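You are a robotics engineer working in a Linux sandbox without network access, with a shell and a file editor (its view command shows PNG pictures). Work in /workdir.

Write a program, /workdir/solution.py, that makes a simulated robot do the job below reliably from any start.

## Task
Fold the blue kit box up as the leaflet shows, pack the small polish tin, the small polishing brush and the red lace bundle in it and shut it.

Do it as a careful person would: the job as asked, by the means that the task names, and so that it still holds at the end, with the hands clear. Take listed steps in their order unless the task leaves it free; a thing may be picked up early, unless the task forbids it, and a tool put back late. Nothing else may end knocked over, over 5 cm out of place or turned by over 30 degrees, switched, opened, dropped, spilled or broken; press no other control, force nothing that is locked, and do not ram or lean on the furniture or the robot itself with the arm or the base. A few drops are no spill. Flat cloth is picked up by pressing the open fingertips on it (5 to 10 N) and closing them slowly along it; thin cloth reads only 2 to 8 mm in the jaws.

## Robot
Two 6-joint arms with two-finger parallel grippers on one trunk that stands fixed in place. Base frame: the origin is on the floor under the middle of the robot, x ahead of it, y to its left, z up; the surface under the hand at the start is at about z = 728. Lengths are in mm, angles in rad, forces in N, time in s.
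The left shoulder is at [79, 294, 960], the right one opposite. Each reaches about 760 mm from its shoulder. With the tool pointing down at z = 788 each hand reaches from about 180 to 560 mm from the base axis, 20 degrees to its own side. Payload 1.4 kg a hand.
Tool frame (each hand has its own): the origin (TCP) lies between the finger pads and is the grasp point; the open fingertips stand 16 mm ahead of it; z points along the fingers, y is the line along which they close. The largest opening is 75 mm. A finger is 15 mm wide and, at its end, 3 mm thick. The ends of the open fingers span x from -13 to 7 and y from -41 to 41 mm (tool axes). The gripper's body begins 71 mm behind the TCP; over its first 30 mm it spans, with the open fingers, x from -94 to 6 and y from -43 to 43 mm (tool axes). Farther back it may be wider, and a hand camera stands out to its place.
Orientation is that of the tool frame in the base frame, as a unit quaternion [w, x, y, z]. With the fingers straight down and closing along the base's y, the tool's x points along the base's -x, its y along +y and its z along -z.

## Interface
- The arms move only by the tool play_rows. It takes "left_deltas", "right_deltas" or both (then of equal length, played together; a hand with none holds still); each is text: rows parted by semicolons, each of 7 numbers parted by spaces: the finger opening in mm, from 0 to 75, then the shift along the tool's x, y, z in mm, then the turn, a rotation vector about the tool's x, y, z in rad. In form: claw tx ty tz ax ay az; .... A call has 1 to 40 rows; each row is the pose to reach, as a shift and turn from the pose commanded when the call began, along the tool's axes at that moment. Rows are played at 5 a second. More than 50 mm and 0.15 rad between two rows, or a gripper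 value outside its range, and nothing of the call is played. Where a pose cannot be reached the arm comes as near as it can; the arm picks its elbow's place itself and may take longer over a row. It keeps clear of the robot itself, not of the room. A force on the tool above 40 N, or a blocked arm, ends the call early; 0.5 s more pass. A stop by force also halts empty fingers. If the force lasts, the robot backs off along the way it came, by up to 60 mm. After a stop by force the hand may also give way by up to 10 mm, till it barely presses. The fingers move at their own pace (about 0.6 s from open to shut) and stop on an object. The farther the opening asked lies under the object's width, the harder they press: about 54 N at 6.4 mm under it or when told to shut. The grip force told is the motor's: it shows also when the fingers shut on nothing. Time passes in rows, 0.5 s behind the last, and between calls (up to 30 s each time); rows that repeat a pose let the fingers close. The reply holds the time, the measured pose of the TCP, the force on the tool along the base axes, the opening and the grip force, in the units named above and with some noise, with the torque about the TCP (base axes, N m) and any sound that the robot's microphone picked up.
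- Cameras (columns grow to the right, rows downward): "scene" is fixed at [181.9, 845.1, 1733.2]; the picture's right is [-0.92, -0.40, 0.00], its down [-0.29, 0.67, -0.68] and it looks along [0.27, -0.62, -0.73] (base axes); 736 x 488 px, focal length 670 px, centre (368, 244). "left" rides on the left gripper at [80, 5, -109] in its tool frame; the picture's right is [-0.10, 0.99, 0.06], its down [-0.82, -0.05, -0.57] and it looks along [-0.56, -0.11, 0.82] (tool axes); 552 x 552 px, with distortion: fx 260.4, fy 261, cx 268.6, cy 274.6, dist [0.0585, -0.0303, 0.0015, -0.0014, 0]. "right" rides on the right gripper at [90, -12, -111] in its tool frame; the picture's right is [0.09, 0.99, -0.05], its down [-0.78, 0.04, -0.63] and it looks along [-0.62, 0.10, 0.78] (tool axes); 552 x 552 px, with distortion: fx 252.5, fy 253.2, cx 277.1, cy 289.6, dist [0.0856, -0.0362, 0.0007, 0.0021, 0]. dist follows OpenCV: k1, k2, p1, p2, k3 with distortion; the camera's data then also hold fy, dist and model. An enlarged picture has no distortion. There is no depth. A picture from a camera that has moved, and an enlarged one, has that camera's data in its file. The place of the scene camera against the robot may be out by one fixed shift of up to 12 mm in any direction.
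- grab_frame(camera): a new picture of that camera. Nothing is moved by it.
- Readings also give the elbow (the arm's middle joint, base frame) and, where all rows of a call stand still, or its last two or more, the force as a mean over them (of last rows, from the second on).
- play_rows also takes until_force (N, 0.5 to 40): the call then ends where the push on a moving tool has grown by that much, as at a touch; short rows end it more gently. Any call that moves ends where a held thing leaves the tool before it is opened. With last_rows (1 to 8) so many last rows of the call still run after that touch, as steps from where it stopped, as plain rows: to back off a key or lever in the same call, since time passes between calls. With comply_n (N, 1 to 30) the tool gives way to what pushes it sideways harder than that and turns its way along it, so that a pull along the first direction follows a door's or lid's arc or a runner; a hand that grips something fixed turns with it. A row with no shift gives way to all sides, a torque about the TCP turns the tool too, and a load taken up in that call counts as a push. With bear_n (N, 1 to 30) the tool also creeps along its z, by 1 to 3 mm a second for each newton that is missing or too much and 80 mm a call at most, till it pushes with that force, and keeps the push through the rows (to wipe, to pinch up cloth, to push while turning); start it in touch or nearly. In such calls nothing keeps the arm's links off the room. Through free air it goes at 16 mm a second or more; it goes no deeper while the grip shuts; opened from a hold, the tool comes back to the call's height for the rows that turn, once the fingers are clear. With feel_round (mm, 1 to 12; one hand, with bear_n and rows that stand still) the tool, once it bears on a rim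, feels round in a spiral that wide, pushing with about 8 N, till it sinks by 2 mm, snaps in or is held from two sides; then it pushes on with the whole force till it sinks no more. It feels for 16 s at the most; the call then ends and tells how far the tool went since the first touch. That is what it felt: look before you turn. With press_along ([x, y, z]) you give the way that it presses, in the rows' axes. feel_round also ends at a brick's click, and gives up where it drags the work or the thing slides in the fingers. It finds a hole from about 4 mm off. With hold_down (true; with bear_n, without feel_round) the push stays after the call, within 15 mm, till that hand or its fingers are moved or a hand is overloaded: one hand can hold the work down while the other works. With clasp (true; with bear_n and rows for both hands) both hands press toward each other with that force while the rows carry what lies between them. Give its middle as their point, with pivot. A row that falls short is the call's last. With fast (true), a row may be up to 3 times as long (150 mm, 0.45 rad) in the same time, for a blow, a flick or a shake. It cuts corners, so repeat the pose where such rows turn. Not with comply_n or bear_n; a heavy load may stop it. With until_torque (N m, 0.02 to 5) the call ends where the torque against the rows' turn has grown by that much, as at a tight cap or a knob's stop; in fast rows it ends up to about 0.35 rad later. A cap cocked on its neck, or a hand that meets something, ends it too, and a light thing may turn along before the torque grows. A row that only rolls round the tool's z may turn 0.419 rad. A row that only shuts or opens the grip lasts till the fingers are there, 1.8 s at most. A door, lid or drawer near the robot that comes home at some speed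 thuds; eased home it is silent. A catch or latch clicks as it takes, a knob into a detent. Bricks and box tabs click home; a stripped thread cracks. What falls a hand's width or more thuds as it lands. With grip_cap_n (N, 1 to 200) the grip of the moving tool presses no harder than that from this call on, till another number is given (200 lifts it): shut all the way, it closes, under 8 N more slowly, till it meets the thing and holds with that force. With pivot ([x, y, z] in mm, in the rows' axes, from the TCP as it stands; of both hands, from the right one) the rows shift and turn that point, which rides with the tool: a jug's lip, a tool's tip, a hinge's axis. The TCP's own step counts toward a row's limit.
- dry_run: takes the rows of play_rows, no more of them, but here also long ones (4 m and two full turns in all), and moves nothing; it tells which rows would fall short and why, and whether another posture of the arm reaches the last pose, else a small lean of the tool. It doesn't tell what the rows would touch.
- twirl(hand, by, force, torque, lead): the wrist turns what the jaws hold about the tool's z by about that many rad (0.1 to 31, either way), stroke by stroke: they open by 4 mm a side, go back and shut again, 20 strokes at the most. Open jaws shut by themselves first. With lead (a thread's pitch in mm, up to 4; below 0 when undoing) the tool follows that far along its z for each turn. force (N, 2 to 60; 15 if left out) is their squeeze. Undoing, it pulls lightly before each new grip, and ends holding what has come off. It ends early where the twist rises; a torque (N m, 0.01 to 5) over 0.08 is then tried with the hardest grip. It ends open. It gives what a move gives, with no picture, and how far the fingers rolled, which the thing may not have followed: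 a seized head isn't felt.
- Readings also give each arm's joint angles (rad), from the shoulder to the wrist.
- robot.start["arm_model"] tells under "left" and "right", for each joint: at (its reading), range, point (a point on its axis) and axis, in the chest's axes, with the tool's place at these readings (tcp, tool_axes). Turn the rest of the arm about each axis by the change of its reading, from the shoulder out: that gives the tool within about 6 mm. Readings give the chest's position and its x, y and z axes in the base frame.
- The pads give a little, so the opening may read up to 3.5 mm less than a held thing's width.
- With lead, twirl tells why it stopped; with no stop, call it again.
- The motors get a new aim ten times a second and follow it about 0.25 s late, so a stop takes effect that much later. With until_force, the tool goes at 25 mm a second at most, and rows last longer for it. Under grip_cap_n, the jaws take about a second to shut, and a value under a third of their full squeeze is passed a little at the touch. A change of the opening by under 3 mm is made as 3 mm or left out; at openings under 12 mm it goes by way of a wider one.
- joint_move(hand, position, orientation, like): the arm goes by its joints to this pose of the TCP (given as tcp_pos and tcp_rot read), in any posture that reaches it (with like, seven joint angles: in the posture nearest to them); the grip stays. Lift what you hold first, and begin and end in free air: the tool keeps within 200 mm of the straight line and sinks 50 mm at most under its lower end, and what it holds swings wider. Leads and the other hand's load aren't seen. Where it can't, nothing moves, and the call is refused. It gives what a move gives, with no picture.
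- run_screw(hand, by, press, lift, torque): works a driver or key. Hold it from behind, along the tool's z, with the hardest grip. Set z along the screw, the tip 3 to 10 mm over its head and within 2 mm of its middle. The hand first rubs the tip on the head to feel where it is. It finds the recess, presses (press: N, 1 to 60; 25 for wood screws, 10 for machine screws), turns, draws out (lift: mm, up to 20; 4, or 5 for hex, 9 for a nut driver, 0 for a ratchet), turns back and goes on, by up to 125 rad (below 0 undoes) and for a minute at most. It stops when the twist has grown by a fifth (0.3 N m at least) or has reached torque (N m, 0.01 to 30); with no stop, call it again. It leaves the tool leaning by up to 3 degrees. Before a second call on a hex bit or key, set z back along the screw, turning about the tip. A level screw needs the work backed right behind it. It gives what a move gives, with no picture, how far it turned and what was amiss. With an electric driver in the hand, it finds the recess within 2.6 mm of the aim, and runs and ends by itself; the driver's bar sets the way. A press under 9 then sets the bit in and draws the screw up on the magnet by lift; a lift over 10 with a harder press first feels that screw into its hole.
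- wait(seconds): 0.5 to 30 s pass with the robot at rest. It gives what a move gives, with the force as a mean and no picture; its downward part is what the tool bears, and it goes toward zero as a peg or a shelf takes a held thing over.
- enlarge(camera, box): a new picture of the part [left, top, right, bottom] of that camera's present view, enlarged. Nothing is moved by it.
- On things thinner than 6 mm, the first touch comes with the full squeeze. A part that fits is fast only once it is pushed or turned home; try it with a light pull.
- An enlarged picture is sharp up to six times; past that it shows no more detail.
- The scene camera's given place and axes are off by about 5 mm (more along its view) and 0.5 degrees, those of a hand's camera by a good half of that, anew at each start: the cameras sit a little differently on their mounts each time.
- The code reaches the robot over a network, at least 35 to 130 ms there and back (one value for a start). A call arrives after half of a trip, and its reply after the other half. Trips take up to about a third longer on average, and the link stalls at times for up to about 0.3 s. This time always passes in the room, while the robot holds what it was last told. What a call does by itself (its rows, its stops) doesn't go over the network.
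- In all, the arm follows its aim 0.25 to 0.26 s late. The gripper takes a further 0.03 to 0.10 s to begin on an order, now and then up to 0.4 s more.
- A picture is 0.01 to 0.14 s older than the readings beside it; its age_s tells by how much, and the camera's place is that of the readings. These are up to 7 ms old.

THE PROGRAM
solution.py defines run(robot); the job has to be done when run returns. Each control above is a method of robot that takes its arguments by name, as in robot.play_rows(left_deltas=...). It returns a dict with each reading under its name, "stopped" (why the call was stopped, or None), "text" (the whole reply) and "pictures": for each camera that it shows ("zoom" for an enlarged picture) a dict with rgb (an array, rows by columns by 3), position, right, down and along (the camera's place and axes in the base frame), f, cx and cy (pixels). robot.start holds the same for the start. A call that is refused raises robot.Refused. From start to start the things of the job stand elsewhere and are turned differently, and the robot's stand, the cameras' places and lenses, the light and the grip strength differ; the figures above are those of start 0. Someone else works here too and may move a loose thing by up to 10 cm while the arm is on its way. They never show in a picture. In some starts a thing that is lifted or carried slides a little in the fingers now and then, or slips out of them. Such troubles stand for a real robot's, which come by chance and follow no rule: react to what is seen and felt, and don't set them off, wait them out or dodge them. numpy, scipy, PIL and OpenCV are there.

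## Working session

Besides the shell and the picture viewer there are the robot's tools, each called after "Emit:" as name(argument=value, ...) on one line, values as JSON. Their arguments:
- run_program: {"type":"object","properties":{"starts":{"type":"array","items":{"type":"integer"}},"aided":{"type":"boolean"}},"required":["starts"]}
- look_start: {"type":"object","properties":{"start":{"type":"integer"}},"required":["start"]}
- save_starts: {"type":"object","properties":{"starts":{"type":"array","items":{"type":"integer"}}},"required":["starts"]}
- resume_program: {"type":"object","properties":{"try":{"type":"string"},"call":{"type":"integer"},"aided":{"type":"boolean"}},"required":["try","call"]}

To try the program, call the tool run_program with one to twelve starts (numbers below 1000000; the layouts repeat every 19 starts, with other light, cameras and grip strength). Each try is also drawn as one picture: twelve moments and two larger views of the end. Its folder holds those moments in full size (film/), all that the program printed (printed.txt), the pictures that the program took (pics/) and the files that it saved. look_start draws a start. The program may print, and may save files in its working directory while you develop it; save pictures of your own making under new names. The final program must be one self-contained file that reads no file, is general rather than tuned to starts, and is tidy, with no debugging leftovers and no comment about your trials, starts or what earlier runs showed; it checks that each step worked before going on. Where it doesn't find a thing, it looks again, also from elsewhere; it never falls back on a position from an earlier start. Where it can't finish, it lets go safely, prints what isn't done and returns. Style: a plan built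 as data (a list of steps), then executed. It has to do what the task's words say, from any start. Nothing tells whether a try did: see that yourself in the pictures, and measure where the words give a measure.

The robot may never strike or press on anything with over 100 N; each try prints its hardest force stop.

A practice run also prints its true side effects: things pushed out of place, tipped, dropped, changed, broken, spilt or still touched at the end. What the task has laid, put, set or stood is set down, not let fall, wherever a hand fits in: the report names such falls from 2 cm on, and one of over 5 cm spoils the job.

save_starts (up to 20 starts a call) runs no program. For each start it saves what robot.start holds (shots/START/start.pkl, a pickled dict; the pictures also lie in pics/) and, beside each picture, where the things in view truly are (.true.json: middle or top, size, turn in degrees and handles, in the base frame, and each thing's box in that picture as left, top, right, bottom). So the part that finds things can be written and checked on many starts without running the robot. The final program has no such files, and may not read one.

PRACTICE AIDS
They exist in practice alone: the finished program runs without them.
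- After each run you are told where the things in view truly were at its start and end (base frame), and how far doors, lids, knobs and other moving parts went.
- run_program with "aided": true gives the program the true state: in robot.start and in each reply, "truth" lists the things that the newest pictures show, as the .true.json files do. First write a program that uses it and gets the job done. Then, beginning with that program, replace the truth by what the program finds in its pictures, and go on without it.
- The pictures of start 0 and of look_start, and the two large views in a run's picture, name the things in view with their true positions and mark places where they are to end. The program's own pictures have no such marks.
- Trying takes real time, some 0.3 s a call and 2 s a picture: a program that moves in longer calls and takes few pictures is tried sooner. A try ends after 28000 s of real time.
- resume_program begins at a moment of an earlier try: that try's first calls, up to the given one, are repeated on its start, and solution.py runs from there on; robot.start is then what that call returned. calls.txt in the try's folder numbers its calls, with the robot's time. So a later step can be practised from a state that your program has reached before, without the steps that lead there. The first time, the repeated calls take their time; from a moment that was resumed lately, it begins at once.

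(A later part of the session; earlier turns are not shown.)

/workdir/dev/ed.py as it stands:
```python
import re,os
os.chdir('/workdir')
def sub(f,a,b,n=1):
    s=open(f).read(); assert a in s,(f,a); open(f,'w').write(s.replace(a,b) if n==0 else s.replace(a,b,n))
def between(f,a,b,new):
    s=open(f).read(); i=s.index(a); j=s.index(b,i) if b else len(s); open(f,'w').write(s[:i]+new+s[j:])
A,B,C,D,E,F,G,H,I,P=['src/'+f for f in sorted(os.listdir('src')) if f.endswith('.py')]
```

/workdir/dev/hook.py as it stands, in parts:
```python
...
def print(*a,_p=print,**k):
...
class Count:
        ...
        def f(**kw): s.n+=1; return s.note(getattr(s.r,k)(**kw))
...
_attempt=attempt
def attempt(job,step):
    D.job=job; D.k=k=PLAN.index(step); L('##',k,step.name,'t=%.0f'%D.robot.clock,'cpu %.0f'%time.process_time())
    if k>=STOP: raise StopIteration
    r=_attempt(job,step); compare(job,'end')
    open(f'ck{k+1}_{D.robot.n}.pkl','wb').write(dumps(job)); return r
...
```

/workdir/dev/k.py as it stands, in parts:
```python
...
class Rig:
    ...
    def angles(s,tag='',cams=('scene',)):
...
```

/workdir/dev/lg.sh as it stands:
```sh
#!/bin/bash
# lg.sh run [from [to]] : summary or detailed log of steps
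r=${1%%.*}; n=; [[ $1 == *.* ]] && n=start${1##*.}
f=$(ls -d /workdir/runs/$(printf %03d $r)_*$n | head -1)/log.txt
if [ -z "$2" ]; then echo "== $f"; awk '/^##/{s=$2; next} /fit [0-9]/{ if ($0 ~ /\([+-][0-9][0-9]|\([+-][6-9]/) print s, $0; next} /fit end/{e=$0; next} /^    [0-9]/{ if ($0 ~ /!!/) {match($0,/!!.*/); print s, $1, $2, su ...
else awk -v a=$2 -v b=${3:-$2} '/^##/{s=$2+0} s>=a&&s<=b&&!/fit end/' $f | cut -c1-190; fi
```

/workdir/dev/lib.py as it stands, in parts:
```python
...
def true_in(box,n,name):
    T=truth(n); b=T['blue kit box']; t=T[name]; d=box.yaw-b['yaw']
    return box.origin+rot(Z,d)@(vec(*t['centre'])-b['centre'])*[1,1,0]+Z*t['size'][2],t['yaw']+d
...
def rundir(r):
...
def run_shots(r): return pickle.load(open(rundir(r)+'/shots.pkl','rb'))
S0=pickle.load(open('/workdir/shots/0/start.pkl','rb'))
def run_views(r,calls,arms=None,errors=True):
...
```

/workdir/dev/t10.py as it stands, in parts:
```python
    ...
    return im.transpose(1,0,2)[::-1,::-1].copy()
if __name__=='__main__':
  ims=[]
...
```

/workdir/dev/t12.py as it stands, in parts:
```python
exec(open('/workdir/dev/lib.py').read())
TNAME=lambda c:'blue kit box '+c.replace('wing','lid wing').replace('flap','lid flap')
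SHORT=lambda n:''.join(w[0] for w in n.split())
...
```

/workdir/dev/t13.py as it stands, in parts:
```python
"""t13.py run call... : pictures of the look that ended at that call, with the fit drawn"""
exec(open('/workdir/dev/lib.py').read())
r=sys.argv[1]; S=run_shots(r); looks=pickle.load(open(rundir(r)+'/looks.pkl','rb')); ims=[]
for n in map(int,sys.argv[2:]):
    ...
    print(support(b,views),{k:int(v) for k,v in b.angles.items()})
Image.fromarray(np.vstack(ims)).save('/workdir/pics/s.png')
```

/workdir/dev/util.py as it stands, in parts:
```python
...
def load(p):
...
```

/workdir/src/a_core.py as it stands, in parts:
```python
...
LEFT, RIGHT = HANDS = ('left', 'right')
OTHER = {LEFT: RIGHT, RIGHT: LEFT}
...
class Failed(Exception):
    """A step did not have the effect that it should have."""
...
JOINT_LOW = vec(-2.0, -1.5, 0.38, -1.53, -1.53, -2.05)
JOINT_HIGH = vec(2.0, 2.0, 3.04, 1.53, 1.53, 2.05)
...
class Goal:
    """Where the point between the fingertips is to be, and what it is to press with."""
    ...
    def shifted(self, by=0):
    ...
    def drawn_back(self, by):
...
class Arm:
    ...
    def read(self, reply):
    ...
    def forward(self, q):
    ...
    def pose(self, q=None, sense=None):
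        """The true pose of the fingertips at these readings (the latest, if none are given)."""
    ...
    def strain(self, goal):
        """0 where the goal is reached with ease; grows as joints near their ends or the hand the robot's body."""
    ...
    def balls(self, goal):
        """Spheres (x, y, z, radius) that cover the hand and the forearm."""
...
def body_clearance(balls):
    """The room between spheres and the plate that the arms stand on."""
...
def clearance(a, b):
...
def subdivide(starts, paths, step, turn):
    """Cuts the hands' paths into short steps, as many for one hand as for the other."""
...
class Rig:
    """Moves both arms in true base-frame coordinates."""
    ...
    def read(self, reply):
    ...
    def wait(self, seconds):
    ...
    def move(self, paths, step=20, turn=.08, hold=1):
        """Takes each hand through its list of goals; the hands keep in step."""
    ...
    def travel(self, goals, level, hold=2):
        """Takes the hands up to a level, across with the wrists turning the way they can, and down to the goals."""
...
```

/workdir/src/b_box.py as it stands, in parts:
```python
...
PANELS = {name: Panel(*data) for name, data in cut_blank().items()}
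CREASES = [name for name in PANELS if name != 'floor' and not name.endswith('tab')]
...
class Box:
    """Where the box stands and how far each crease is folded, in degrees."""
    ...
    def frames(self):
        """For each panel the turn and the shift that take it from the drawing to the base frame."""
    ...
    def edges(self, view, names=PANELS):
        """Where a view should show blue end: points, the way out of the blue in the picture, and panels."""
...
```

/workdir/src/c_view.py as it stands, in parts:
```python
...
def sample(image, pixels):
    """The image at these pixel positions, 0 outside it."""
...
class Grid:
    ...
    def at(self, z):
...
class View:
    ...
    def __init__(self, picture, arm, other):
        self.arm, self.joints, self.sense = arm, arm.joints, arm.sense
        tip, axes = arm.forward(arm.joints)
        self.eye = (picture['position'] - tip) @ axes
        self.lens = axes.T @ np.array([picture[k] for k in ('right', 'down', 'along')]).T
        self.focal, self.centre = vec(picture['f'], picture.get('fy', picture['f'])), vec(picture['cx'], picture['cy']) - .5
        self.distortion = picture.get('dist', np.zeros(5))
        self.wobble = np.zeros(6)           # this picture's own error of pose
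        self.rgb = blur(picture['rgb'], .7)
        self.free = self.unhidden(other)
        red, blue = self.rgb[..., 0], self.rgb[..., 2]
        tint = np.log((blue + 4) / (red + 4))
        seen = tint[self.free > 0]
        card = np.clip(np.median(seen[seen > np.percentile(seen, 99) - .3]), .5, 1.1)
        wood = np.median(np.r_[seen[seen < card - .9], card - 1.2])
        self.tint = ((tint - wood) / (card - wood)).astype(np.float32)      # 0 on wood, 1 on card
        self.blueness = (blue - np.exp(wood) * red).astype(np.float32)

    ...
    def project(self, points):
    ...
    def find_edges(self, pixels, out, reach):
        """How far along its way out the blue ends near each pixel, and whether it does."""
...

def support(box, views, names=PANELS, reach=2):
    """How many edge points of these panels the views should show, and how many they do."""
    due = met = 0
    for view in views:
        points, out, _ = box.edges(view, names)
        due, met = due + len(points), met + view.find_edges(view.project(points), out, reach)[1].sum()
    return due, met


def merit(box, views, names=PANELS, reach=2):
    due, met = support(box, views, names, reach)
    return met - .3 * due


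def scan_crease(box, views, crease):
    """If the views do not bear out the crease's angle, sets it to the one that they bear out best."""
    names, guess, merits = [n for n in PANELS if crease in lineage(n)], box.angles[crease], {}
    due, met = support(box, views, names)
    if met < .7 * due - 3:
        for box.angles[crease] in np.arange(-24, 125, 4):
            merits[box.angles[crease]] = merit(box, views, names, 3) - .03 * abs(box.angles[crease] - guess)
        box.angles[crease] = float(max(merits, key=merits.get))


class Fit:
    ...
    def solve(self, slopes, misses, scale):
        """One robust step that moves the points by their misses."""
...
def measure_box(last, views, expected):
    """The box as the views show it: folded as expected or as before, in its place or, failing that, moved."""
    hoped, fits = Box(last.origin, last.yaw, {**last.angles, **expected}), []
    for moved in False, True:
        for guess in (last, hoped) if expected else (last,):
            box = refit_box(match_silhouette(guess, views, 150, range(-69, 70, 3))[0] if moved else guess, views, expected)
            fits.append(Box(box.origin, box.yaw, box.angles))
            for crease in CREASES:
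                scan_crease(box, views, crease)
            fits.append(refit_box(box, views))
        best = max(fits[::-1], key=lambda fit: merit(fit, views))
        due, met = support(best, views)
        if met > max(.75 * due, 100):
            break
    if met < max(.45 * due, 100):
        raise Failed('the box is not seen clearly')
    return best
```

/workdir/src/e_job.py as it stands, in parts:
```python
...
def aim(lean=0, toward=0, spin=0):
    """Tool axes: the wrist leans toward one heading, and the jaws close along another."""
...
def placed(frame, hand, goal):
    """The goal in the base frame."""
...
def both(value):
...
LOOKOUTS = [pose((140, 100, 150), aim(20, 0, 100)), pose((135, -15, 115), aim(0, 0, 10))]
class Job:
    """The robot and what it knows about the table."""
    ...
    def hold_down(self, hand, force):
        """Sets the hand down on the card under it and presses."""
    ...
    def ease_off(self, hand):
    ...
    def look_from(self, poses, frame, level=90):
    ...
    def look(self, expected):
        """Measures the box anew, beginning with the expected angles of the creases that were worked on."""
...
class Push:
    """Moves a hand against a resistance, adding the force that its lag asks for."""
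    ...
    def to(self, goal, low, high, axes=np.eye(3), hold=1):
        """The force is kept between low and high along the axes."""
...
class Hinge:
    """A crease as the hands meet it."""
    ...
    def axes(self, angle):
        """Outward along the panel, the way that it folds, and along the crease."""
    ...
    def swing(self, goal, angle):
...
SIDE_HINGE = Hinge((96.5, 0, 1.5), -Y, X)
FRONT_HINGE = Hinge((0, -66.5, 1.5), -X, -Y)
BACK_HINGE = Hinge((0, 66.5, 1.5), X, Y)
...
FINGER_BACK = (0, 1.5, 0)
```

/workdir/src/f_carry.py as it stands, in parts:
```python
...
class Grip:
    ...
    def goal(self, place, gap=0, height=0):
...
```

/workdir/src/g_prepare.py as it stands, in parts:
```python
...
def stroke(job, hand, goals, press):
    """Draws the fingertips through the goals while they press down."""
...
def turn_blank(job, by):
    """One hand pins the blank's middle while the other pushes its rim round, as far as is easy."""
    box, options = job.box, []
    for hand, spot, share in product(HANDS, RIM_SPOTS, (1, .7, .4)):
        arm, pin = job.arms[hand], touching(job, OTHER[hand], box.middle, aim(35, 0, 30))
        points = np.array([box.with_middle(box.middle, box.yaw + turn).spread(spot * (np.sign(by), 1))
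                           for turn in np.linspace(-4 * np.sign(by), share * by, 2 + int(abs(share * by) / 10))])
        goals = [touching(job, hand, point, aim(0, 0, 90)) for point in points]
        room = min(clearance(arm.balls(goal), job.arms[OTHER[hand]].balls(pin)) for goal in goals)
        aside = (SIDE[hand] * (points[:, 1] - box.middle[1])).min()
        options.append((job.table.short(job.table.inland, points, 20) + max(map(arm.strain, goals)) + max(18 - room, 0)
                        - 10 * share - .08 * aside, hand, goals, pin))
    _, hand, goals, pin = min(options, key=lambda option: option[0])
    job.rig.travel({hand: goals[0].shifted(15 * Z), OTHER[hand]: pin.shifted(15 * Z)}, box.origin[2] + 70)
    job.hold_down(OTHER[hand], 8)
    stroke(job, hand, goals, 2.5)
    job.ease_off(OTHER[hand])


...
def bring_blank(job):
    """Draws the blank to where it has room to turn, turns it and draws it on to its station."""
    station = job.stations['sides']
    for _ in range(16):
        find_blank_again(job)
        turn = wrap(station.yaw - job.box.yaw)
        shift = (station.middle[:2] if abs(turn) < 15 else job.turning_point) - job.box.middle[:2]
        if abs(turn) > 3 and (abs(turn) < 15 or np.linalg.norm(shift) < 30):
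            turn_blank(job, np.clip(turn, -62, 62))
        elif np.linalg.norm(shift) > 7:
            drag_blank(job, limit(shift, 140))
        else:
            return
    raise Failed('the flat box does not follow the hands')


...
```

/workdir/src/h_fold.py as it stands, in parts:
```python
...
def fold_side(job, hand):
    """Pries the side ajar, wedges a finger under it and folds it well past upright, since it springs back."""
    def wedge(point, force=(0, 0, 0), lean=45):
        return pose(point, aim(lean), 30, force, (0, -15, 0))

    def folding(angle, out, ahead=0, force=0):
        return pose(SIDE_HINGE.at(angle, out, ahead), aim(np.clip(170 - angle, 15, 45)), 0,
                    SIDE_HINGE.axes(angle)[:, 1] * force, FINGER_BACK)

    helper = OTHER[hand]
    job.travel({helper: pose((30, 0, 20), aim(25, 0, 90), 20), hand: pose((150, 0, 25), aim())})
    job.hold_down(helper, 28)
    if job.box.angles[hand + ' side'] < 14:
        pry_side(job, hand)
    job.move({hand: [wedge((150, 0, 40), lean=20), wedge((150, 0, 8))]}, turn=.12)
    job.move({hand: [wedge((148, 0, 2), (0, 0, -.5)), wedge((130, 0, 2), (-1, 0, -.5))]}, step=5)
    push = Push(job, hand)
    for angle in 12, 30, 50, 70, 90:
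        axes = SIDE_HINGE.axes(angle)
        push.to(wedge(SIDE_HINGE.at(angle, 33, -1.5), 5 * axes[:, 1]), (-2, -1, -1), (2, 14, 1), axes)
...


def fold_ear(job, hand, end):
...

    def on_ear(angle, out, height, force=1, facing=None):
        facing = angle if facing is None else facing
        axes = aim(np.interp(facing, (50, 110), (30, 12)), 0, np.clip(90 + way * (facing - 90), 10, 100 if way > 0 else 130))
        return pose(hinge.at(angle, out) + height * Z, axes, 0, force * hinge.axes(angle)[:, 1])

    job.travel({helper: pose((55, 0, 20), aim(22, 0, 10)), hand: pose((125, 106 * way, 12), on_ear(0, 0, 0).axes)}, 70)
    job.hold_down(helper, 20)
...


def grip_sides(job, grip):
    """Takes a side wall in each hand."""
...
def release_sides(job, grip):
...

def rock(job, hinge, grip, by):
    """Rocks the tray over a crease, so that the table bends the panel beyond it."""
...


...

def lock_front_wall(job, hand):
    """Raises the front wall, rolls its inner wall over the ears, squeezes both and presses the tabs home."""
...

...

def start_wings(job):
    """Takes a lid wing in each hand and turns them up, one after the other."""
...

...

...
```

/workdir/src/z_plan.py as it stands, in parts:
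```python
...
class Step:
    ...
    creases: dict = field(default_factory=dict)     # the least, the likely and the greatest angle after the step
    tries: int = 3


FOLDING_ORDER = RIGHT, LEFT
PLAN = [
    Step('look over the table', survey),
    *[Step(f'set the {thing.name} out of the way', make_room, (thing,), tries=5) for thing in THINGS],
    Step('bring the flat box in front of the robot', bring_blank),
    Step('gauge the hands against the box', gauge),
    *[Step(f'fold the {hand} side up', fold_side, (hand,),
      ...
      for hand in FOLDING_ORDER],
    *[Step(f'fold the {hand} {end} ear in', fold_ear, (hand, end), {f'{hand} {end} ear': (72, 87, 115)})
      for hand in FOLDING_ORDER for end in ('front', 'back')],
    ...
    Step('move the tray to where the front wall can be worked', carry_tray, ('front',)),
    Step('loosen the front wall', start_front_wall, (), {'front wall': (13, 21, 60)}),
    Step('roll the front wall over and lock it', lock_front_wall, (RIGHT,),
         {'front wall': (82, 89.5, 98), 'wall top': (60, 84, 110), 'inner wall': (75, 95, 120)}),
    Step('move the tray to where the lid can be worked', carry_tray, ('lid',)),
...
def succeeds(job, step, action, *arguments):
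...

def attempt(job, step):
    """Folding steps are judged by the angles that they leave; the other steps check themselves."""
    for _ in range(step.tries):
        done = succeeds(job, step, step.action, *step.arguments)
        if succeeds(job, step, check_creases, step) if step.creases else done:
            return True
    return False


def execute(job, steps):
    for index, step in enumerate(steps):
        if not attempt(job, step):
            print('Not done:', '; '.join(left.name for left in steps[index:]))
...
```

```bash
cd /workdir; dev/lg.sh 62.18 15 15 | head -70; dev/lg.sh 62.5 15 15
```

```text
## 15 roll the front wall over and lock it t=764 cpu 84
    330 travel  l(46,11,16 lag -1,4,4 g0.0) r(31,-171,15 lag -6,5,5 g0.0)
    331 hold_down  l(50,7,-6 lag -5,8,9 F 0,0,-28 g0.0)
    332 lock_fron  r(20,-157,23 lag 5,0,-1 F 0,1,3 g0.0)
    333 lock_fron  r(20,-142,47 lag 5,-5,-6 F 0,2,3 g0.0) fw=37 wt=4 iw=3
    334 lock_fron  r(20,-125,62 lag 5,-5,-3 F 0,2,0 g0.0) fw=48 wt=6 iw=5 ls=86
    335 lock_fron  r(20,-102,75 lag 5,-8,-3 F 0,3,1 g0.0) fw=63 lfe=86
    336 lock_fron  r(21,-77,80 lag 4,-9,-1 F 0,2,0 g0.0) fw=79 rs=84 rfe=88 lfe=88
    337 lock_fron  r(20,-60,80 lag 5,-3,0 F 0,3,0 g0.0) fw=91 rfe=90 lfe=90
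    338 lock_fron  r(21,-50,78 lag 4,-1,3 F 0,6,-3 g0.0) wt=16 iw=12 rfe=105 ls=84 lfe=108
    339 lock_fron  r(22,-52,76 lag 3,-11,1 F 0,5,-5 g40.7) wt=37 rfe=107 lfe=110
    340 lock_fron  r(22,-49,65 lag 3,-11,5 F 0,3,-6 g46.4) wt=56 rfe=103 lfe=106
    341 lock_fron  r(22,-49,59 lag 3,-9,3 F 0,2,-7 g51.4) wt=64 lfe=102
    342 lock_fron  r(21,-51,50 lag 4,-6,3 F 0,0,-7 g54.6) wt=69 iw=22 rs=86 ls=86
    343 lock_fron  r(22,-57,37 lag 3,0,7 F 0,-2,-7 g54.6) fw=86 wt=93 rs=89 rfe=89 ls=89 lfe=89
    344 lock_fron  r(22,-59,31 lag 3,2,4 F 0,-3,-6 g52.1) wt=97 iw=24
    345 lock_fron  r(22,-64,22 lag 3,5,6 F 0,-5,-5 g48.3) fw=88 iw=44
    346 lock_fron  r(22,-71,17 lag 3,8,4 F 0,-6,-4 g42.8) iw=60
    347 lock_fron  r(22,-68,17 lag 3,2,0 F 0,-7,-2 g35.5)
    348 lock_fron  r(21,-59,18 lag 4,-4,-2 g19.1) wt=90 iw=71 box414,-1,-90.0
    349 ease_off  l(42,17,20 lag 3,-2,-2 g0.0) wt=75 iw=95 box421,0,-90.0
  >> left hand out of reach, approached as far as the arm can: row 4 (row 4: the arm would meet the other arm; short by 4.0 mm and 0.0 rad)
    350 travel  l(52,-37,66 lag 0,0,0 g0.0) wt=73 iw=99
roll the front wall over and lock it: a move was cut short (left hand out of reach, approached as far as the arm can: row 4 (row 4: the arm would meet the other arm; short by 4.0 mm and 0.0 
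    351 let_go  l(51,-33,65 lag 2,-4,1 g0.0) r(18,-52,22 lag 1,-2,-2 g9.7) fw=90 wt=70 iw=107 box425,3,-88.9
    352 let_go  l(51,-33,65 lag 2,-4,1 g0.0) r(18,-53,22 lag 2,-2,-2 g26.7) bw=16
    353 let_go  l(64,-29,107 lag 5,-7,-10 g0.0) r(29,-55,91 lag 2,-1,-3 g26.7)
    356 travel  l(141,101,150 lag -1,-1,0 g0.0) r(142,101,151 lag -2,-1,-1 g0.0)
    359 travel  l(135,-15,116 lag 0,0,-1 g0.0) r(135,-14,114 lag 0,-1,1 g0.0)
  fit 361 [425.   3. 731.] -88.9 err [-7.9  4.7  0.3] 1.1 fw=90 wt=70(+13) iw=108(-13) bw=16 rs=89 rfe=90(-4) rbe=89(-3) ls=89 lfe=90(-4) lbe=88
## 15 roll the front wall over and lock it t=664 cpu 72
    291 travel  l(45,12,18 lag 0,3,2 g0.0) r(30,-171,14 lag -5,5,6 g0.0)
    292 hold_down  l(50,8,-6 lag -5,7,9 F 0,0,-28 g0.0)
    293 lock_fron  r(23,-157,22 lag 2,0,0 F 0,1,3 g0.0)
    294 lock_fron  r(23,-141,46 lag 2,-5,-5 F 0,2,3 g0.0) fw=36 wt=4 iw=3
    295 lock_fron  r(23,-127,60 lag 2,-3,-1 F 0,2,1 g0.0) fw=46 wt=6 iw=5
    296 lock_fron  r(22,-103,75 lag 3,-7,-4 F 0,3,1 g0.0) fw=63
    297 lock_fron  r(22,-80,81 lag 3,-7,-2 F 0,2,0 g0.0) fw=77 rfe=88 ls=84 lfe=88
    298 lock_fron  r(23,-59,81 lag 2,-3,-1 F 0,3,0 g0.0) fw=91 rfe=90 lfe=90
    299 lock_fron  r(24,-48,78 lag 1,-3,3 F 0,6,-3 g0.0) wt=16 iw=12 rs=84 rfe=107 lfe=105
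    300 lock_fron  r(25,-51,76 lag 0,-13,1 F 0,5,-5 g40.2) wt=38 rfe=110 lfe=108
    301 lock_fron  r(24,-48,65 lag 1,-12,4 F 0,3,-6 g47.2) wt=54 rfe=106 lfe=104
    302 lock_fron  r(24,-49,59 lag 1,-9,2 F 0,2,-7 g52.3) wt=62 rfe=100 lfe=99
    303 lock_fron  r(24,-51,48 lag 1,-6,5 F 0,0,-7 g55.4) wt=77 iw=14 rs=87 rfe=98 ls=87
    304 lock_fron  r(24,-57,39 lag 1,0,5 F 0,-2,-7 g55.4) fw=85 wt=94 rs=90 rfe=89 ls=90 lfe=89
    305 lock_fron  r(23,-59,31 lag 2,1,4 F 0,-4,-6 g52.6) wt=91 iw=29
    306 lock_fron  r(23,-63,22 lag 2,3,5 F 0,-5,-5 g48.4) fw=87 wt=90 iw=49
    307 lock_fron  r(23,-72,15 lag 2,9,6 F 0,-6,-4 g42.9) wt=97 iw=62
    308 lock_fron  r(22,-69,16 lag 3,2,2 F 0,-7,-2 g35.5)
    309 lock_fron  r(23,-59,17 lag 2,-4,-1 g18.7) fw=89 wt=87 iw=75 box411,19,-86.6
    310 ease_off  l(42,16,20 lag 3,-1,-2 g0.0) wt=70 iw=107 rs=88 ls=88 box415,18,-86.0
    311 travel  l(55,-59,55 lag 0,-1,0 g0.0)
    312 lock_fron  r(24,-60,18 lag 1,-3,-2 g9.8)
    313 lock_fron  l(55,-61,50 lag 0,1,-2 g0.0)
  >> heard: click, click
    314 lock_fron  l(60,-64,41 lag -5,4,7 F 0,0,-30 g0.0) wt=80 iw=100 bw=17
    315 lock_fron  r(25,-60,17 lag 0,-3,-1 g40.2) iw=97
    316 ease_off  l(53,-56,67 lag 2,-4,-4 g0.0)
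    317 lock_fron  r(26,-60,74 lag -1,-3,-4 g40.2) !!arms-2
    318 travel  l(140,100,151 lag 0,0,-1 g0.0) r(141,101,149 lag -1,-1,1 g0.0) !!arms-2
    321 travel  l(135,-14,116 lag 0,-1,-1 g0.0) r(135,-15,114 lag 0,0,1 g0.0)
  fit 323 [414.  17. 728.] -85.4 err [-5.2 -5.2  1.6] -0.9 fw=89 wt=82 iw=97 bw=16 rs=89 rfe=90(-4) rbe=89 ls=89 lfe=90(-4) lbe=87
```

```bash
cd /workdir; cat > dev/fake.py <<'EOF'
"""ideal robot: lists per action the least clearance (arms, body) and joint margins. usage: fake.py x y [actions]"""
exec(open('/workdir/dev/lib.py').read()); exec(open('/workdir/src/z_plan.py').read())
class FR:
    start=S0; Refused=KeyError
REC=[]
def fmove(rig,paths,step=20,turn=.08,hold=1):
    fine=subdivide({h:a.goal for h,a in rig.arms.items()},paths,20,.1); fr=sys._getframe(1)
    while fr.f_code.co_name in('move','go','to','travel','hold_down','ease_off'): fr=fr.f_back
    B={h:[rig.arms[h].balls(g) for g in fine[h]] for h in fine}; n=len(next(iter(B.values())))
    bc=min(body_clearance(b) for h in B for b in B[h]); ac=min(clearance(*[B[h][i] if h in B else rig.arms[h].balls(rig.arms[h].goal) for h in HANDS]) for i in range(n))
    ex=np.max([np.maximum((q:=np.array([rig.arms[h].solve(g) for g in fine[h]]))-JOINT_HIGH,JOINT_LOW-q).max(0) for h in fine],0)
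    REC.append((fr.f_code.co_name,fr.f_lineno,ac,bc,ex))
    for h in fine:
        a=rig.arms[h]; a.goal=fine[h][-1]; a.joints=a.solve(a.goal); a.gap=a.goal.gap
Rig.move=fmove; Rig.wait=lambda s,t:None; Job.expect_card=lambda *a:None; Job.snap=lambda *a:[]
Job.look=lambda s,e:(s.look_from(LOOKOUTS,s.box),s.box.angles.update(e))
def dry(x,y,steps,quiet=False):
    job=Job(FR); job.box=Box((x,y,728),-90); job.stations=dict(sides=job.box,front=Box((max(x,402),y,728),-90),lid=Box((max(396,min(x,400)),y,728),-90))
    for a in job.arms.values(): a.error=a.error*0
    job.look({})
    for k,s in enumerate(PLAN):
        if not(s.creases or s.action is carry_tray): continue
        REC.clear()
        if not steps or k in steps or s.action is carry_tray: s.action(job,*s.arguments)
        job.look({c:v[1] for c,v in s.creases.items()})
        if (not steps or k in steps) and not quiet:
            print(k,s.name,'|',' '.join('%s:%d'%(f[:6],l)+(' a%.0f'%a if a<22 else '')+(' b%.0f'%b if b<15 else '')+(' J%d%+.2f'%(e.argmax()+1,e.max()) if e.max()>-.04 else '')+';' for f,l,a,b,e in REC if a<22 or b<15 or e.max()>-.04)[:420])
if __name__=='__main__': dry(float(sys.argv[1]),float(sys.argv[2]),[*map(int,sys.argv[3:])])
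EOF
cd dev; python3 fake.py 402 10; python3 fake.py 350 10 6 7 8 9 10 11 12 13
```

```text
6 fold the right side up | pry_si:13 a11; pry_si:17 a11; pry_si:17 a11; pry_si:17 a11;
7 fold the left side up | pry_si:13 a13; pry_si:17 a13; pry_si:17 a13; pry_si:17 a13;
8 fold the right front ear in | 
9 fold the right back ear in | fold_e:65 a18; fold_e:65 a14; fold_e:67 a5; fold_e:68 a16; look_f:82 a16;
10 fold the left front ear in | 
11 fold the left back ear in | fold_e:65 a18; fold_e:65 a14; fold_e:67 a5; fold_e:68 a16; look_f:82 a16;
12 loosen the back wall | releas:81 b13; look_f:82 b13;
13 move the tray to where the front wall can be worked | 
14 loosen the front wall | rock:100 b14; rock:102 b14;
15 roll the front wall over and lock it | lock_f:121 b11; lock_f:133 a19; lock_f:134 a9; lock_f:137 a10; lock_f:138 a6; lock_f:139 a6; lock_f:140 a6; lock_f:141 a6; lock_f:137 a11; lock_f:138 a6; lock_f:139 a6; lock_f:140 a6; lock_f:141 a6; lock_f:137 a11; lock_f:138 a6; lock_f:139 a6; lock_f:140 a6; lock_f:141 a6; lock_f:144 a-2; look_f:82 a-2;
16 move the tray to where the lid can be worked | 
17 loosen the lid wings | 
18 fold the right lid wing in | 
19 fold the left lid wing in | 
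20 raise the back wall and fold the flap in | raise_:211 J3-0.04;
24 shut the lid | 
6 fold the right side up | pry_si:13 a7; pry_si:17 a7; pry_si:17 a7; pry_si:17 a7; pry_si:18 a17;
7 fold the left side up | pry_si:13 a9; pry_si:17 a9; pry_si:17 a9; pry_si:17 a9; pry_si:18 a19;
8 fold the right front ear in | fold_e:61 b-19; fold_e:65 b-20; fold_e:65 b2; fold_e:65 b9; fold_e:67 b1; look_f:82 b8;
9 fold the right back ear in | fold_e:65 a18; fold_e:65 a14; fold_e:67 a5; fold_e:68 a16; look_f:82 a16;
10 fold the left front ear in | fold_e:61 b-19; fold_e:65 b-20; fold_e:65 b2; fold_e:65 b9; fold_e:67 b1; look_f:82 b8;
11 fold the left back ear in | fold_e:65 a18; fold_e:65 a14; fold_e:67 a5; fold_e:68 a16; look_f:82 a16;
12 loosen the back wall | grip_s:73 b-24; grip_s:74 b-24; grip_s:75 b-9; rock:100 b-9; rock:102 b-9; releas:80 b-9; releas:81 b-24; look_f:82 b-24;
13 move the tray to where the front wall can be worked | 
```

```bash
cd /workdir; ls runs/*/ck6_* | head -30; cat > /tmp/a.py <<'EOF'
import sys; sys.path.insert(0,'/workdir/dev'); __name__='x'
exec(open('/workdir/dev/fake.py').read())
job=ck('62.18',15)
def rb(a,g): return a.balls(Goal(*a.forward(a.solve(g)),g.gap))
R,L=job.arms[RIGHT],job.arms[LEFT]
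for gap in 5,19:
  r=placed(job.box,RIGHT,pose((21,-57,18),aim(18,0,90),gap))
  for p in (52,-37,66),(55,-60,65),(55,-60,48):
    l=placed(job.box,LEFT,pose(p,aim(28,0,20)))
    a,b=rb(R,r),rb(L,l); d=np.linalg.norm(a[:, None, :3] - b[None, :, :3], axis=2) - a[:, None, 3] - b[None, :, 3]
    print(gap,p,clearance(R.balls(r),L.balls(l)),d.min(),np.unravel_index(d.argmin(),d.shape))
EOF
python3 /tmp/a.py; grep -n "^350\|^349" runs/062_start18/calls.txt | cut -c1-900
```

```text
runs/052_start9/ck6_135.pkl
runs/053_start9/ck6_99.pkl
runs/054_start9/ck6_68.pkl
runs/057_start9/ck6_103.pkl
runs/062_start16/ck6_114.pkl
runs/062_start18/ck6_163.pkl
runs/062_start5/ck6_124.pkl
5 (52, -37, 66) 6.705138194658687 -4.855693833161517 (np.int64(16), np.int64(13))
5 (55, -60, 65) 7.597277844917109 -6.179622680425091 (np.int64(14), np.int64(12))
5 (55, -60, 48) -1.1194096577801673 -5.453106601215197 (np.int64(14), np.int64(13))
19 (52, -37, 66) 6.705138194658687 -4.855693833161517 (np.int64(16), np.int64(13))
19 (55, -60, 65) 6.437994135421498 -4.652180471586256 (np.int64(14), np.int64(12))
19 (55, -60, 48) -1.1194096577801673 -7.008637330364149 (np.int64(14), np.int64(13))
349:349 809.0 s play_rows
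350:350 810.4 s play_rows
```

```bash
cd /workdir; cat > /tmp/a.py <<'EOF'
import sys; sys.path.insert(0,'/workdir/dev'); __name__='x'
exec(open('/workdir/dev/fake.py').read())
job=Job(FR); job.box=Box((402,10,728),-90)
R,L=job.arms[RIGHT],job.arms[LEFT]
def cl(r,l): 
    r,l=placed(job.box,RIGHT,r),placed(job.box,LEFT,l); return '%.0f(%.0f,%.0f)'%(clearance(R.balls(r),L.balls(l)),R.strain(r),L.strain(l))
for rx,rl in (25,18),(32,18),(32,22):
  for hx,hl,hs in (55,28,20),(62,28,20),(62,33,20),(62,33,0),(62,33,45),(65,36,20):
    print(rx,rl,hx,hl,hs,[cl(pose((rx,-63,z),aim(rl,0,90),40),pose((hx,-60,h),aim(hl,0,hs))) for z,h in ((16,48),(16,65),(70,63))])
print('pry')
on_edge=lambda angle,inward,out=45: pose(SIDE_HINGE.at(angle, out - .35 * inward, -1.5), aim(-angle / 2), 0,(0,0,0), FINGER_BACK)
for hx,hl in (30,25),(30,30),(38,30),(30,33): print(hx,hl,cl(on_edge(42,10),pose((hx,0,3),aim(hl,0,90),20)))
print('ear')
hinge=Hinge((96.5,63.2,0),Z,Y)
for hx,hl in (55,22),(55,28),(50,30):
  print(hx,hl,[cl(pose(hinge.at(a,o)+20*Z,aim(l,0,100)),pose((hx,y,3),aim(hl,0,10))) for y in (0,-20) for a,o,l in ((90,42,12),(90,42,17),(115,37,12),(115,37,17))])
EOF
python3 /tmp/a.py; dev/lg.sh 62.5 8 9
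```

```text
25 18 55 28 20 ['6(0,0)', '9(0,0)', '-1(0,0)']
25 18 62 28 20 ['11(0,0)', '15(0,0)', '4(0,0)']
25 18 62 33 20 ['18(0,0)', '22(0,0)', '12(0,0)']
25 18 62 33 0 ['26(0,0)', '25(0,0)', '21(0,0)']
25 18 62 33 45 ['5(0,0)', '3(0,0)', '-12(0,0)']
25 18 65 36 20 ['25(0,0)', '26(0,0)', '20(0,0)']
32 18 55 28 20 ['11(0,0)', '15(0,0)', '4(0,0)']
32 18 62 28 20 ['16(0,0)', '20(0,0)', '10(0,0)']
32 18 62 33 20 ['23(0,0)', '28(0,0)', '18(0,0)']
32 18 62 33 0 ['33(0,0)', '31(0,0)', '28(0,0)']
32 18 62 33 45 ['10(0,0)', '9(0,0)', '-5(0,0)']
32 18 65 36 20 ['31(0,0)', '33(0,0)', '26(0,0)']
32 22 55 28 20 ['16(0,0)', '24(0,0)', '11(0,0)']
32 22 62 28 20 ['21(0,0)', '29(0,0)', '17(0,0)']
32 22 62 33 20 ['29(0,0)', '35(0,0)', '24(0,0)']
32 22 62 33 0 ['38(0,0)', '39(0,0)', '36(0,0)']
32 22 62 33 45 ['15(0,0)', '22(0,0)', '1(0,0)']
32 22 65 36 20 ['36(0,0)', '40(0,0)', '32(0,0)']
pry
30 25 11(0,0)
30 30 26(0,0)
38 30 33(0,0)
30 33 35(0,0)
ear
55 22 ['5(0,0)', '14(0,0)', '14(0,0)', '24(0,0)', '6(0,0)', '15(0,0)', '13(0,0)', '22(0,0)']
55 28 ['15(0,0)', '24(0,0)', '23(0,0)', '34(0,0)', '16(0,0)', '25(0,0)', '23(0,0)', '32(0,0)']
50 30 ['14(0,0)', '23(0,0)', '22(0,0)', '32(0,0)', '15(0,0)', '23(0,0)', '22(0,0)', '31(0,0)']
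## 8 fold the right front ear in t=410 cpu 37
    199 travel  l(55,0,19 lag 0,0,1 g0.0) r(128,-110,9 lag -3,4,3 g0.0)
    200 hold_down  l(59,-2,0 lag -4,2,3 F 0,0,-20 g0.0)
    201 fold_ear  r(69,-98,13 lag 2,-2,-1 F -1,1,0 g0.0) rs=88 rfe=42
    202 fold_ear  r(60,-86,14 lag 2,-2,0 F -1,1,0 g0.0) rfe=63
    203 fold_ear  r(54,-68,20 lag 4,-5,-2 F 0,1,0 g0.0) rfe=97
    204 fold_ear  r(56,-54,24 lag 4,-6,-2 F 0,1,0 g0.0) rs=85 rfe=114
    205 fold_ear  r(70,-33,22 lag 0,-3,-2 F 1,1,0 g0.0) rs=81 rfe=148
    207 fold_ear  r(66,-91,21 lag -1,1,-1 g0.0) rfe=86
    208 ease_off  l(55,1,18 lag 0,-1,0 g0.0)
    209 travel  l(139,99,149 lag 1,1,1 g0.0) r(141,99,151 lag -1,1,-1 g0.0)
    212 travel  l(135,-14,115 lag 0,-1,0 g0.0) r(136,-14,114 lag -1,-1,1 g0.0)
  fit 214 [411.  19. 728.] -87.1 err [-5.8 -5.4  1.5] -1.1 wt=-0(+4) rs=81 rfe=85(+3) rbe=-9 ls=85 lfe=-9 lbe=-9
## 9 fold the right back ear in t=457 cpu 44
    215 travel  l(55,-1,20 lag 0,1,0 g0.0) r(126,102,9 lag -1,4,3 g0.0)
    216 hold_down  l(58,-1,1 lag -3,1,2 F 0,0,-20 g0.0)
    217 fold_ear  r(71,98,10 lag -1,2,2 F -1,-1,0 g0.0) rbe=41
    218 fold_ear  r(59,87,12 lag 2,1,2 F -1,-1,0 g0.0) rs=84 rbe=68
    219 fold_ear  r(56,72,16 lag 2,2,2 F 0,-1,0 g0.0) rbe=98
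    220 fold_ear  r(60,55,20 lag 0,5,2 F 0,-1,0 g0.0) rs=82 rbe=124
    221 fold_ear  r(74,30,18 lag -4,6,2 F 1,-1,0 g0.0) rs=77 rbe=156
    223 fold_ear  r(63,92,22 lag 2,-2,-2 g0.0) rs=75 rbe=90
    224 ease_off  l(53,0,18 lag 2,0,0 g0.0) box411,18,-87.1
    225 travel  l(140,100,150 lag 0,0,0 g0.0) r(142,96,147 lag -2,4,3 g0.0)
    228 travel  l(135,-14,115 lag 0,-1,0 g0.0) r(135,-15,115 lag 0,0,0 g0.0)
  fit 230 [411.  18. 728.] -87.1 err [-5.5 -5.   1.5] -1.1 rs=75 rfe=85 rbe=90 ls=85 lfe=-8 lbe=-8
```

```bash
cd /workdir; cat > /tmp/e.py <<'EOF'
exec(open('/workdir/dev/ed.py').read())
between(C,'def support(','def scan_crease','''def support(box, views, names=PANELS, reach=2):
    """How many edge points of these panels the views should show, how many they do, and how many have no blue near."""
    counts = np.zeros(3)
    for view in views:
        points, out, _ = box.edges(view, names)
        pixels = view.project(points)
        counts += len(points), view.find_edges(pixels, out, reach)[1].sum(), (sample(view.near_blue, pixels) < .55).sum()
    return counts


def merit(box, views, names=PANELS, reach=2):
    return support(box, views, names, reach) @ (-.3, 1, -2)


''')
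sub(C,"""    due, met = support(box, views, names)
    if met < .7 * due - 3:""","""    due, met, _ = support(box, views, names)
    if met < .7 * due - 3:""")
sub(C,"due, met = support(best, views)","due, met, _ = support(best, views)")
sub(C,"""        self.blueness = (blue""","""        self.near_blue = cv2.dilate(self.tint, np.ones((5, 5)))
        self.blueness = (blue""")
EOF
python3 /tmp/e.py; cd dev; (python3 t12.py 62.18 4 > /tmp/o1 &  python3 t12.py 62.5 4 > /tmp/o2; wait); cat /tmp/o1 /tmp/o2; nproc
```

```text
2Traceback (most recent call last):
  File "/workdir/dev/t12.py", line 15, in <module>
    print(n,show(last,views,looks[n]),'| moved',show(Box(last.origin+(25,-30,0),last.yaw+14,last.angles),views,looks[n]),'| wrong',show(measure_box(last,views,looks[n]),views,looks[N[min(i+1,len(N)-1)]]),flush=True)
            ~~~~^^^^^^^^^^^^^^^^^^^^^
  File "/workdir/dev/t12.py", line 10, in show
    due,met=support(b,views); T=views[0].T
    ^^^^^^^
ValueError: too many values to unpack (expected 2)
Traceback (most recent call last):
  File "/workdir/dev/t12.py", line 15, in <module>
    print(n,show(last,views,looks[n]),'| moved',show(Box(last.origin+(25,-30,0),last.yaw+14,last.angles),views,looks[n]),'| wrong',show(measure_box(last,views,looks[n]),views,looks[N[min(i+1,len(N)-1)]]),flush=True)
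            ~~~~^^^^^^^^^^^^^^^^^^^^^
  File "/workdir/dev/t12.py", line 10, in show
    due,met=support(b,views); T=views[0].T
    ^^^^^^^
ValueError: too many values to unpack (expected 2)
```

```bash
cd /workdir/dev; sed -i 's/due,met=support/due,met,_=support/' t12.py; (python3 t12.py 62.18 4 > /tmp/o1 &  python3 t12.py 62.5 4 > /tmp/o2; wait); cat /tmp/o1 /tmp/o2
```

```text
Still running in the background as job /tmp/bash_jobs.1000/938c4c86f563 (pid 7766).
```

```bash
cd /workdir; cat > /tmp/e.py <<'EOF'
exec(open('/workdir/dev/ed.py').read())
sub(G,"if abs(turn) > 3 and (abs(turn) < 15 or np.linalg.norm(shift) < 30):","if abs(turn) > 3 and np.linalg.norm(shift) < 30:")
sub(G,"""    stroke(job, hand, goals, 2.5)
""","""    job.rig.move({hand: [replace(goals[0].shifted(-8 * Z), force=-2 * Z)]}, step=6, hold=3)
    level = job.arms[hand].pose()[0][2] - goals[0].tip[2]
    stroke(job, hand, [goal.shifted(level * Z) for goal in goals], 2.5)
""")
# clearances
sub(H,"pose((30, 0, 20), aim(25, 0, 90), 20)","pose((33, 0, 20), aim(29, 0, 90), 20)")
sub(H,"np.interp(facing, (50, 110), (30, 12))","np.interp(facing, (50, 110), (30, 15))")
sub(H,"pose((55, 0, 20), aim(22, 0, 10))","pose((53, 0, 20), aim(30, 0, 10))")
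between(H,'def lock_front_wall','def start_wings','''ROLLING, PRESSING = aim(20, 0, 90), aim(32)
ROLL_AT = 31.0                              # where along the front wall it is rolled


def roll_front_wall(job, hand):
    """Raises the front wall and rolls its inner wall over the ears, down to the floor."""
    def on_inner_wall(angle):
        top = FRONT_HINGE.at(90, 45, 0, -ROLL_AT) + 7 * FRONT_HINGE.axes(90 + min(90, .6 * angle))[:, 0]
        return top + FRONT_HINGE.axes(90 + angle) @ (31, -2.5, 0)

    helper = OTHER[hand]
    job.travel({helper: pose((45, 15, 20), PRESSING), hand: pose((ROLL_AT, -166, 20), ROLLING)}, 70)
    job.hold_down(helper, 28)
    for angles in (22, 35, 50), (65, 80), (95,):
        push = Push(job, hand)
        for angle in angles:
            way = FRONT_HINGE.axes(angle)
            push.to(pose(FRONT_HINGE.at(angle, 93) + (ROLL_AT, -4, -14), ROLLING, 0, 3 * way[:, 1]), (-2, -1, -1), (2, 7, 1), way)
    for angle in range(30, 166, 15):
        point = on_inner_wall(angle)
        gap = 0 if angle < 40 else min(56, point[1] + 84)
        job.move({hand: [pose(point - Y * gap / 2, ROLLING, gap, 7 * FRONT_HINGE.axes(90 + angle)[:, 1])]}, step=6)
    job.move({hand: [pose((ROLL_AT, -63, 16), ROLLING, 5)]}, hold=5)
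    job.ease_off(helper)


def lock_front_wall(job, hand):
    """Squeezes the rolled wall with one hand and presses on it with the other, till both tabs have clicked."""
    def astride(gap, height=16):
        return pose((ROLL_AT, -63, height), ROLLING, gap)

    helper, on_top = OTHER[hand], pose((60, -60, 48), PRESSING)
    if job.box.angles['wall top'] + job.box.angles['inner wall'] < 150:
        job.rig.clicks = 0
        roll_front_wall(job, hand)
    else:
        job.travel({hand: astride(56), helper: on_top.shifted(17 * Z)}, 70)
    job.travel({helper: on_top.shifted(7 * Z)}, 65)
    for press in 30, 32, 34:
        job.move({hand: [astride(8)]}, hold=5)
        job.move({helper: [on_top]}, hold=2)
        job.move({helper: [replace(on_top, force=-press * Z)]}, hold=5)
        job.move({hand: [astride(40)]}, hold=3)
        job.ease_off(helper)
        if job.rig.clicks >= 2:
            break
    job.move({hand: [astride(40, 70)]})
    if job.rig.clicks < 2:
        raise Failed('the tabs have not clicked home')


''')
sub(P,"""    tries: int = 3
""","""    tries: int = 3
    by_sight: bool = True                           # whether the angles alone tell that it has worked
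""")
between(P,"    *[Step(f'fold the {hand} {end} ear in'","    Step('loosen the front wall'","""    *[Step(f'fold the {hand} back ear in', fold_ear, (hand, 'back'), {hand + ' back ear': (72, 87, 115)}) for hand in FOLDING_ORDER],
    Step('loosen the back wall', start_back_wall, (), {'back wall': (12, 18, 50)}),
    Step('move the tray to where the front wall can be worked', carry_tray, ('front',)),
    *[Step(f'fold the {hand} front ear in', fold_ear, (hand, 'front'), {hand + ' front ear': (72, 87, 115)}) for hand in FOLDING_ORDER],
""")
sub(P,"'inner wall': (75, 95, 120)}),","'inner wall': (75, 95, 120)}, by_sight=False),")
between(P,"def attempt","def execute",'''def attempt(job, step):
    """Folding steps are judged by the angles that they leave; the other steps check themselves."""
    for _ in range(step.tries):
        done = succeeds(job, step, step.action, *step.arguments)
        if step.creases:
            done = succeeds(job, step, check_creases, step) and (done or step.by_sight)
        if done:
            return True
    return False


''')
between(H,'def rock(','ROLLING, PRESSING','''def rock(job, hinge, grips):
    """Rocks the tray over a crease, so that the table bends the panel beyond it; takes the first grip that is easy."""
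    def strain(grip):
        return sum(arm.strain(placed(job.box, hand, goal)) for hand, arm in job.arms.items()
                   for goal in (grip.drawn_back(50), hinge.swing(grip, -46)))

    grip = min(grips, key=strain)
    grip_sides(job, grip)
    job.move(both([replace(hinge.swing(grip, -angle), force=-min(angle / 8, 3) * Z) for angle in np.linspace(0, 46, 6)]))
    job.rig.wait(3)
    job.move(both([hinge.swing(grip, -angle) for angle in np.linspace(46, 0, 7)]))
    release_sides(job, grip)


def start_front_wall(job):
    rock(job, FRONT_HINGE, [pose((98, -20, 20), aim(lean, 90)) for lean in (15, 18, 12, 21, 9)])


def start_back_wall(job):
    rock(job, BACK_HINGE, [pose((98, -12, 20), aim(lean, -90)) for lean in range(37, 18, -3)])


''')
EOF
python3 /tmp/e.py; cd dev; python3 fake.py 402 10; python3 fake.py 345 10 6 7 8 9 10 11 12 13; cat /tmp/o1 /tmp/o2
```

```text
6 fold the right side up | 
7 fold the left side up | 
8 fold the right back ear in | 
9 fold the left back ear in | 
10 loosen the back wall | releas:81 b13; look_f:82 b13;
11 move the tray to where the front wall can be worked | 
12 fold the right front ear in | 
13 fold the left front ear in | 
14 loosen the front wall | rock:105 b14; rock:107 b14;
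6 fold the right side up | pry_si:13 a20; pry_si:17 a20; pry_si:17 a20; pry_si:17 a20;
7 fold the left side up | pry_si:13 a22; pry_si:17 a22; pry_si:17 a22; pry_si:17 a22;
8 fold the right back ear in | 
9 fold the left back ear in | 
10 loosen the back wall | grip_s:73 b7; grip_s:74 b2; grip_s:75 b10; rock:105 b10 J4+0.03; rock:107 b10 J4+0.03; releas:80 b10; releas:81 b3;
11 move the tray to where the front wall can be worked | 
12 fold the right front ear in | 
13 fold the left front ear in | 
194 0.92 8s | moved 0.92 26s | wrong 0.92 8s
231 0.89 8s | moved 0.89 26s | wrong 0.89 9s
247 0.89 8s | moved 0.89 26s | wrong 0.89 8s
263 0.90 9s | moved 0.90 25s | wrong 0.90 9s
279 0.88 8s | moved 0.88 27s | wrong 0.88 8s
295 0.88 8s | moved 0.88 27s | wrong 0.89 7s
309 0.88 7s | moved 0.88 23s | wrong 0.88 6s
323 0.87 7s wt=11/1 iw=-4/1 | moved 0.87 24s wt=11/1 iw=-4/1 | wrong 0.86 6s wt=10/1
355 0.94 5s wt=83/70 iw=95/108 | moved 0.94 26s wt=83/70 iw=95/108 | wrong 0.94 2s wt=83/70 iw=95/108
368 0.97 1s wt=83/70 iw=95/107 | moved 0.97 9s wt=84/70 iw=95/107 | wrong 0.96 6s wt=83/70 iw=95/107
382 0.92 5s wt=83/70 iw=95/107 | moved 0.93 24s wt=84/70 iw=95/107 | wrong 0.91 4s wt=84/70 iw=95/107
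401 0.92 11s fw=54/89 wt=55/70 iw=94/62 rfe=60/84 rw=108/93 lfe=60/85 | moved 0.66 32s fw=82/89 wt=83/70 iw=95/62 f=-12/0 rbe=56/89 rw=116/93 lbe=56/88 lw=104/54 | wrong 0.91 4s fw=53/89 wt=55/70 iw=94/62 rfe=60/84 rw=100/93 lfe=60/85
424 0.91 5s iw=94/62 rfe=64/84 rw=116/102 lfe=60/85 | moved 0.92 24s iw=94/62 rfe=64/84 rw=116/102 lfe=60/85 | wrong 0.94 3s iw=93/62 rfe=64/84 lfe=60/85
155 0.91 8s | moved 0.91 26s | wrong 0.90 8s
192 0.90 8s | moved 0.90 25s | wrong 0.90 9s
208 0.90 8s | moved 0.90 25s | wrong 0.91 9s
224 0.89 10s | moved 0.89 27s | wrong 0.88 8s
240 0.85 8s | moved 0.85 25s | wrong 0.85 9s
256 0.86 8s | moved 0.87 27s | wrong 0.88 6s
270 0.89 7s | moved 0.89 21s | wrong 0.90 7s
284 0.91 5s | moved 0.91 19s | wrong 0.91 4s
317 0.96 5s | moved 0.96 26s | wrong 0.96 2s
330 0.96 2s | moved 0.95 9s | wrong 0.95 7s
344 0.91 6s | moved 0.90 22s | wrong 0.91 3s
363 0.94 4s rw=99/93 | moved 0.94 22s rw=99/93 | wrong 0.94 4s rw=100/93
382 0.95 4s | moved 0.95 21s | wrong 0.94 6s
399 0.94 6s | moved 0.94 23s | wrong 0.94 2s
414 0.93 2s | moved 0.94 11s | wrong 0.94 2sTraceback (most recent call last):
  File "/workdir/dev/fake.py", line 28, in <module>
    if __name__=='__main__': dry(float(sys.argv[1]),float(sys.argv[2]),[*map(int,sys.argv[3:])])
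                             ~~~^^^^^^^^^^^^^^^^^^^^^^^^^^^^^^^^^^^^^^^^^^^^^^^^^^^^^^^^^^^^^^^^
  File "/workdir/dev/fake.py", line 24, in dry
    if not steps or k in steps or s.action is carry_tray: s.action(job,*s.arguments)
                                                          ~~~~~~~~^^^^^^^^^^^^^^^^^^
  File "/workdir/src/h_fold.py", line 167, in lock_front_wall
    raise Failed('the tabs have not clicked home')
Failed: the tabs have not clicked home
```

```bash
cd /workdir/dev; sed -i 's/^Rig.move=fmove;/Rig.clicks=property(lambda s:2,lambda s,v:None); Rig.move=fmove;/' fake.py; python3 fake.py 402 10 15; cat > t14.py <<'EOF'
"""t14.py run lookStartCall panel : zoomed views of a panel with fit (green/red) and true angle (yellow)"""
exec(open('/workdir/dev/lib.py').read())
TNAME=lambda c:'blue kit box '+c.replace('wing','lid wing').replace('flap','lid flap')
r=sys.argv[1]; S=run_shots(r); looks=pickle.load(open(rundir(r)+'/looks.pkl','rb')); n=int(sys.argv[2]); name=sys.argv[3]
calls=[c for c in S if c>n][:4]; arms,views=run_views(r,calls); b=measure_box(views[0].box,views,looks[n]); ims=[]
t=Box(b.origin,b.yaw,{c:views[0].T.get(TNAME(c),{}).get('now',b.angles[c]) for c in CREASES})
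print(b.angles[name],t.angles[name])
for v in views:
    R,s=b.frames()[name]; c=v.project((PANELS[name].corners@R.T+s).mean(0)); h=70; k=4; o=np.rint(c-h)
    im=cv2.resize(cv2.getRectSubPix(np.uint8(np.clip(v.rgb*(.6+.4*v.free[...,None])*1.3,0,255)),(2*h,2*h),tuple(o+h-.5)),None,fx=k,fy=k,interpolation=cv2.INTER_CUBIC)
    for bb,cols in (t,((255,128,0),(255,255,0))),(b,((255,0,0),(0,255,0))):
        p,out,_=bb.edges(v,[name]); px=v.project(p); met=v.find_edges(px,out,2)[1]; print(len(met),met.sum(),end=' | ')
        for q,m in zip(px,met): cv2.circle(im,tuple(np.rint((q-o+.5)*k).astype(int)),2,cols[int(m)],-1)
    print(); ims.append(im)
Image.fromarray(np.vstack([np.hstack(ims[:2]),np.hstack(ims[2:])])).resize((900,900)).save('/workdir/pics/s.png')
EOF
python3 t14.py 62.18 424 'right wing'; tail -n 5 /tmp/o1; tail -n 8 /tmp/o2
```

```text
15 roll the front wall over and lock it | roll_f:130 b11;
115.56502703678365 101.7
35 31 | 31 23 | 
21 21 | 21 21 | 
6 6 | 6 3 | 
0 0 | 0 0 | 
355 0.94 5s wt=83/70 iw=95/108 | moved 0.94 26s wt=83/70 iw=95/108 | wrong 0.94 2s wt=83/70 iw=95/108
368 0.97 1s wt=83/70 iw=95/107 | moved 0.97 9s wt=84/70 iw=95/107 | wrong 0.96 6s wt=83/70 iw=95/107
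382 0.92 5s wt=83/70 iw=95/107 | moved 0.93 24s wt=84/70 iw=95/107 | wrong 0.91 4s wt=84/70 iw=95/107
401 0.92 11s fw=54/89 wt=55/70 iw=94/62 rfe=60/84 rw=108/93 lfe=60/85 | moved 0.66 32s fw=82/89 wt=83/70 iw=95/62 f=-12/0 rbe=56/89 rw=116/93 lbe=56/88 lw=104/54 | wrong 0.91 4s fw=53/89 wt=55/70 iw=94/62 rfe=60/84 rw=100/93 lfe=60/85
424 0.91 5s iw=94/62 rfe=64/84 rw=116/102 lfe=60/85 | moved 0.92 24s iw=94/62 rfe=64/84 rw=116/102 lfe=60/85 | wrong 0.94 3s iw=93/62 rfe=64/84 lfe=60/85
317 0.96 5s | moved 0.96 26s | wrong 0.96 2s
330 0.96 2s | moved 0.95 9s | wrong 0.95 7s
344 0.91 6s | moved 0.90 22s | wrong 0.91 3s
363 0.94 4s rw=99/93 | moved 0.94 22s rw=99/93 | wrong 0.94 4s rw=100/93
382 0.95 4s | moved 0.95 21s | wrong 0.94 6s
399 0.94 6s | moved 0.94 23s | wrong 0.94 2s
414 0.93 2s | moved 0.94 11s | wrong 0.94 2s
429 0.93 2s | moved 0.93 10s | wrong 0.93 2s
```

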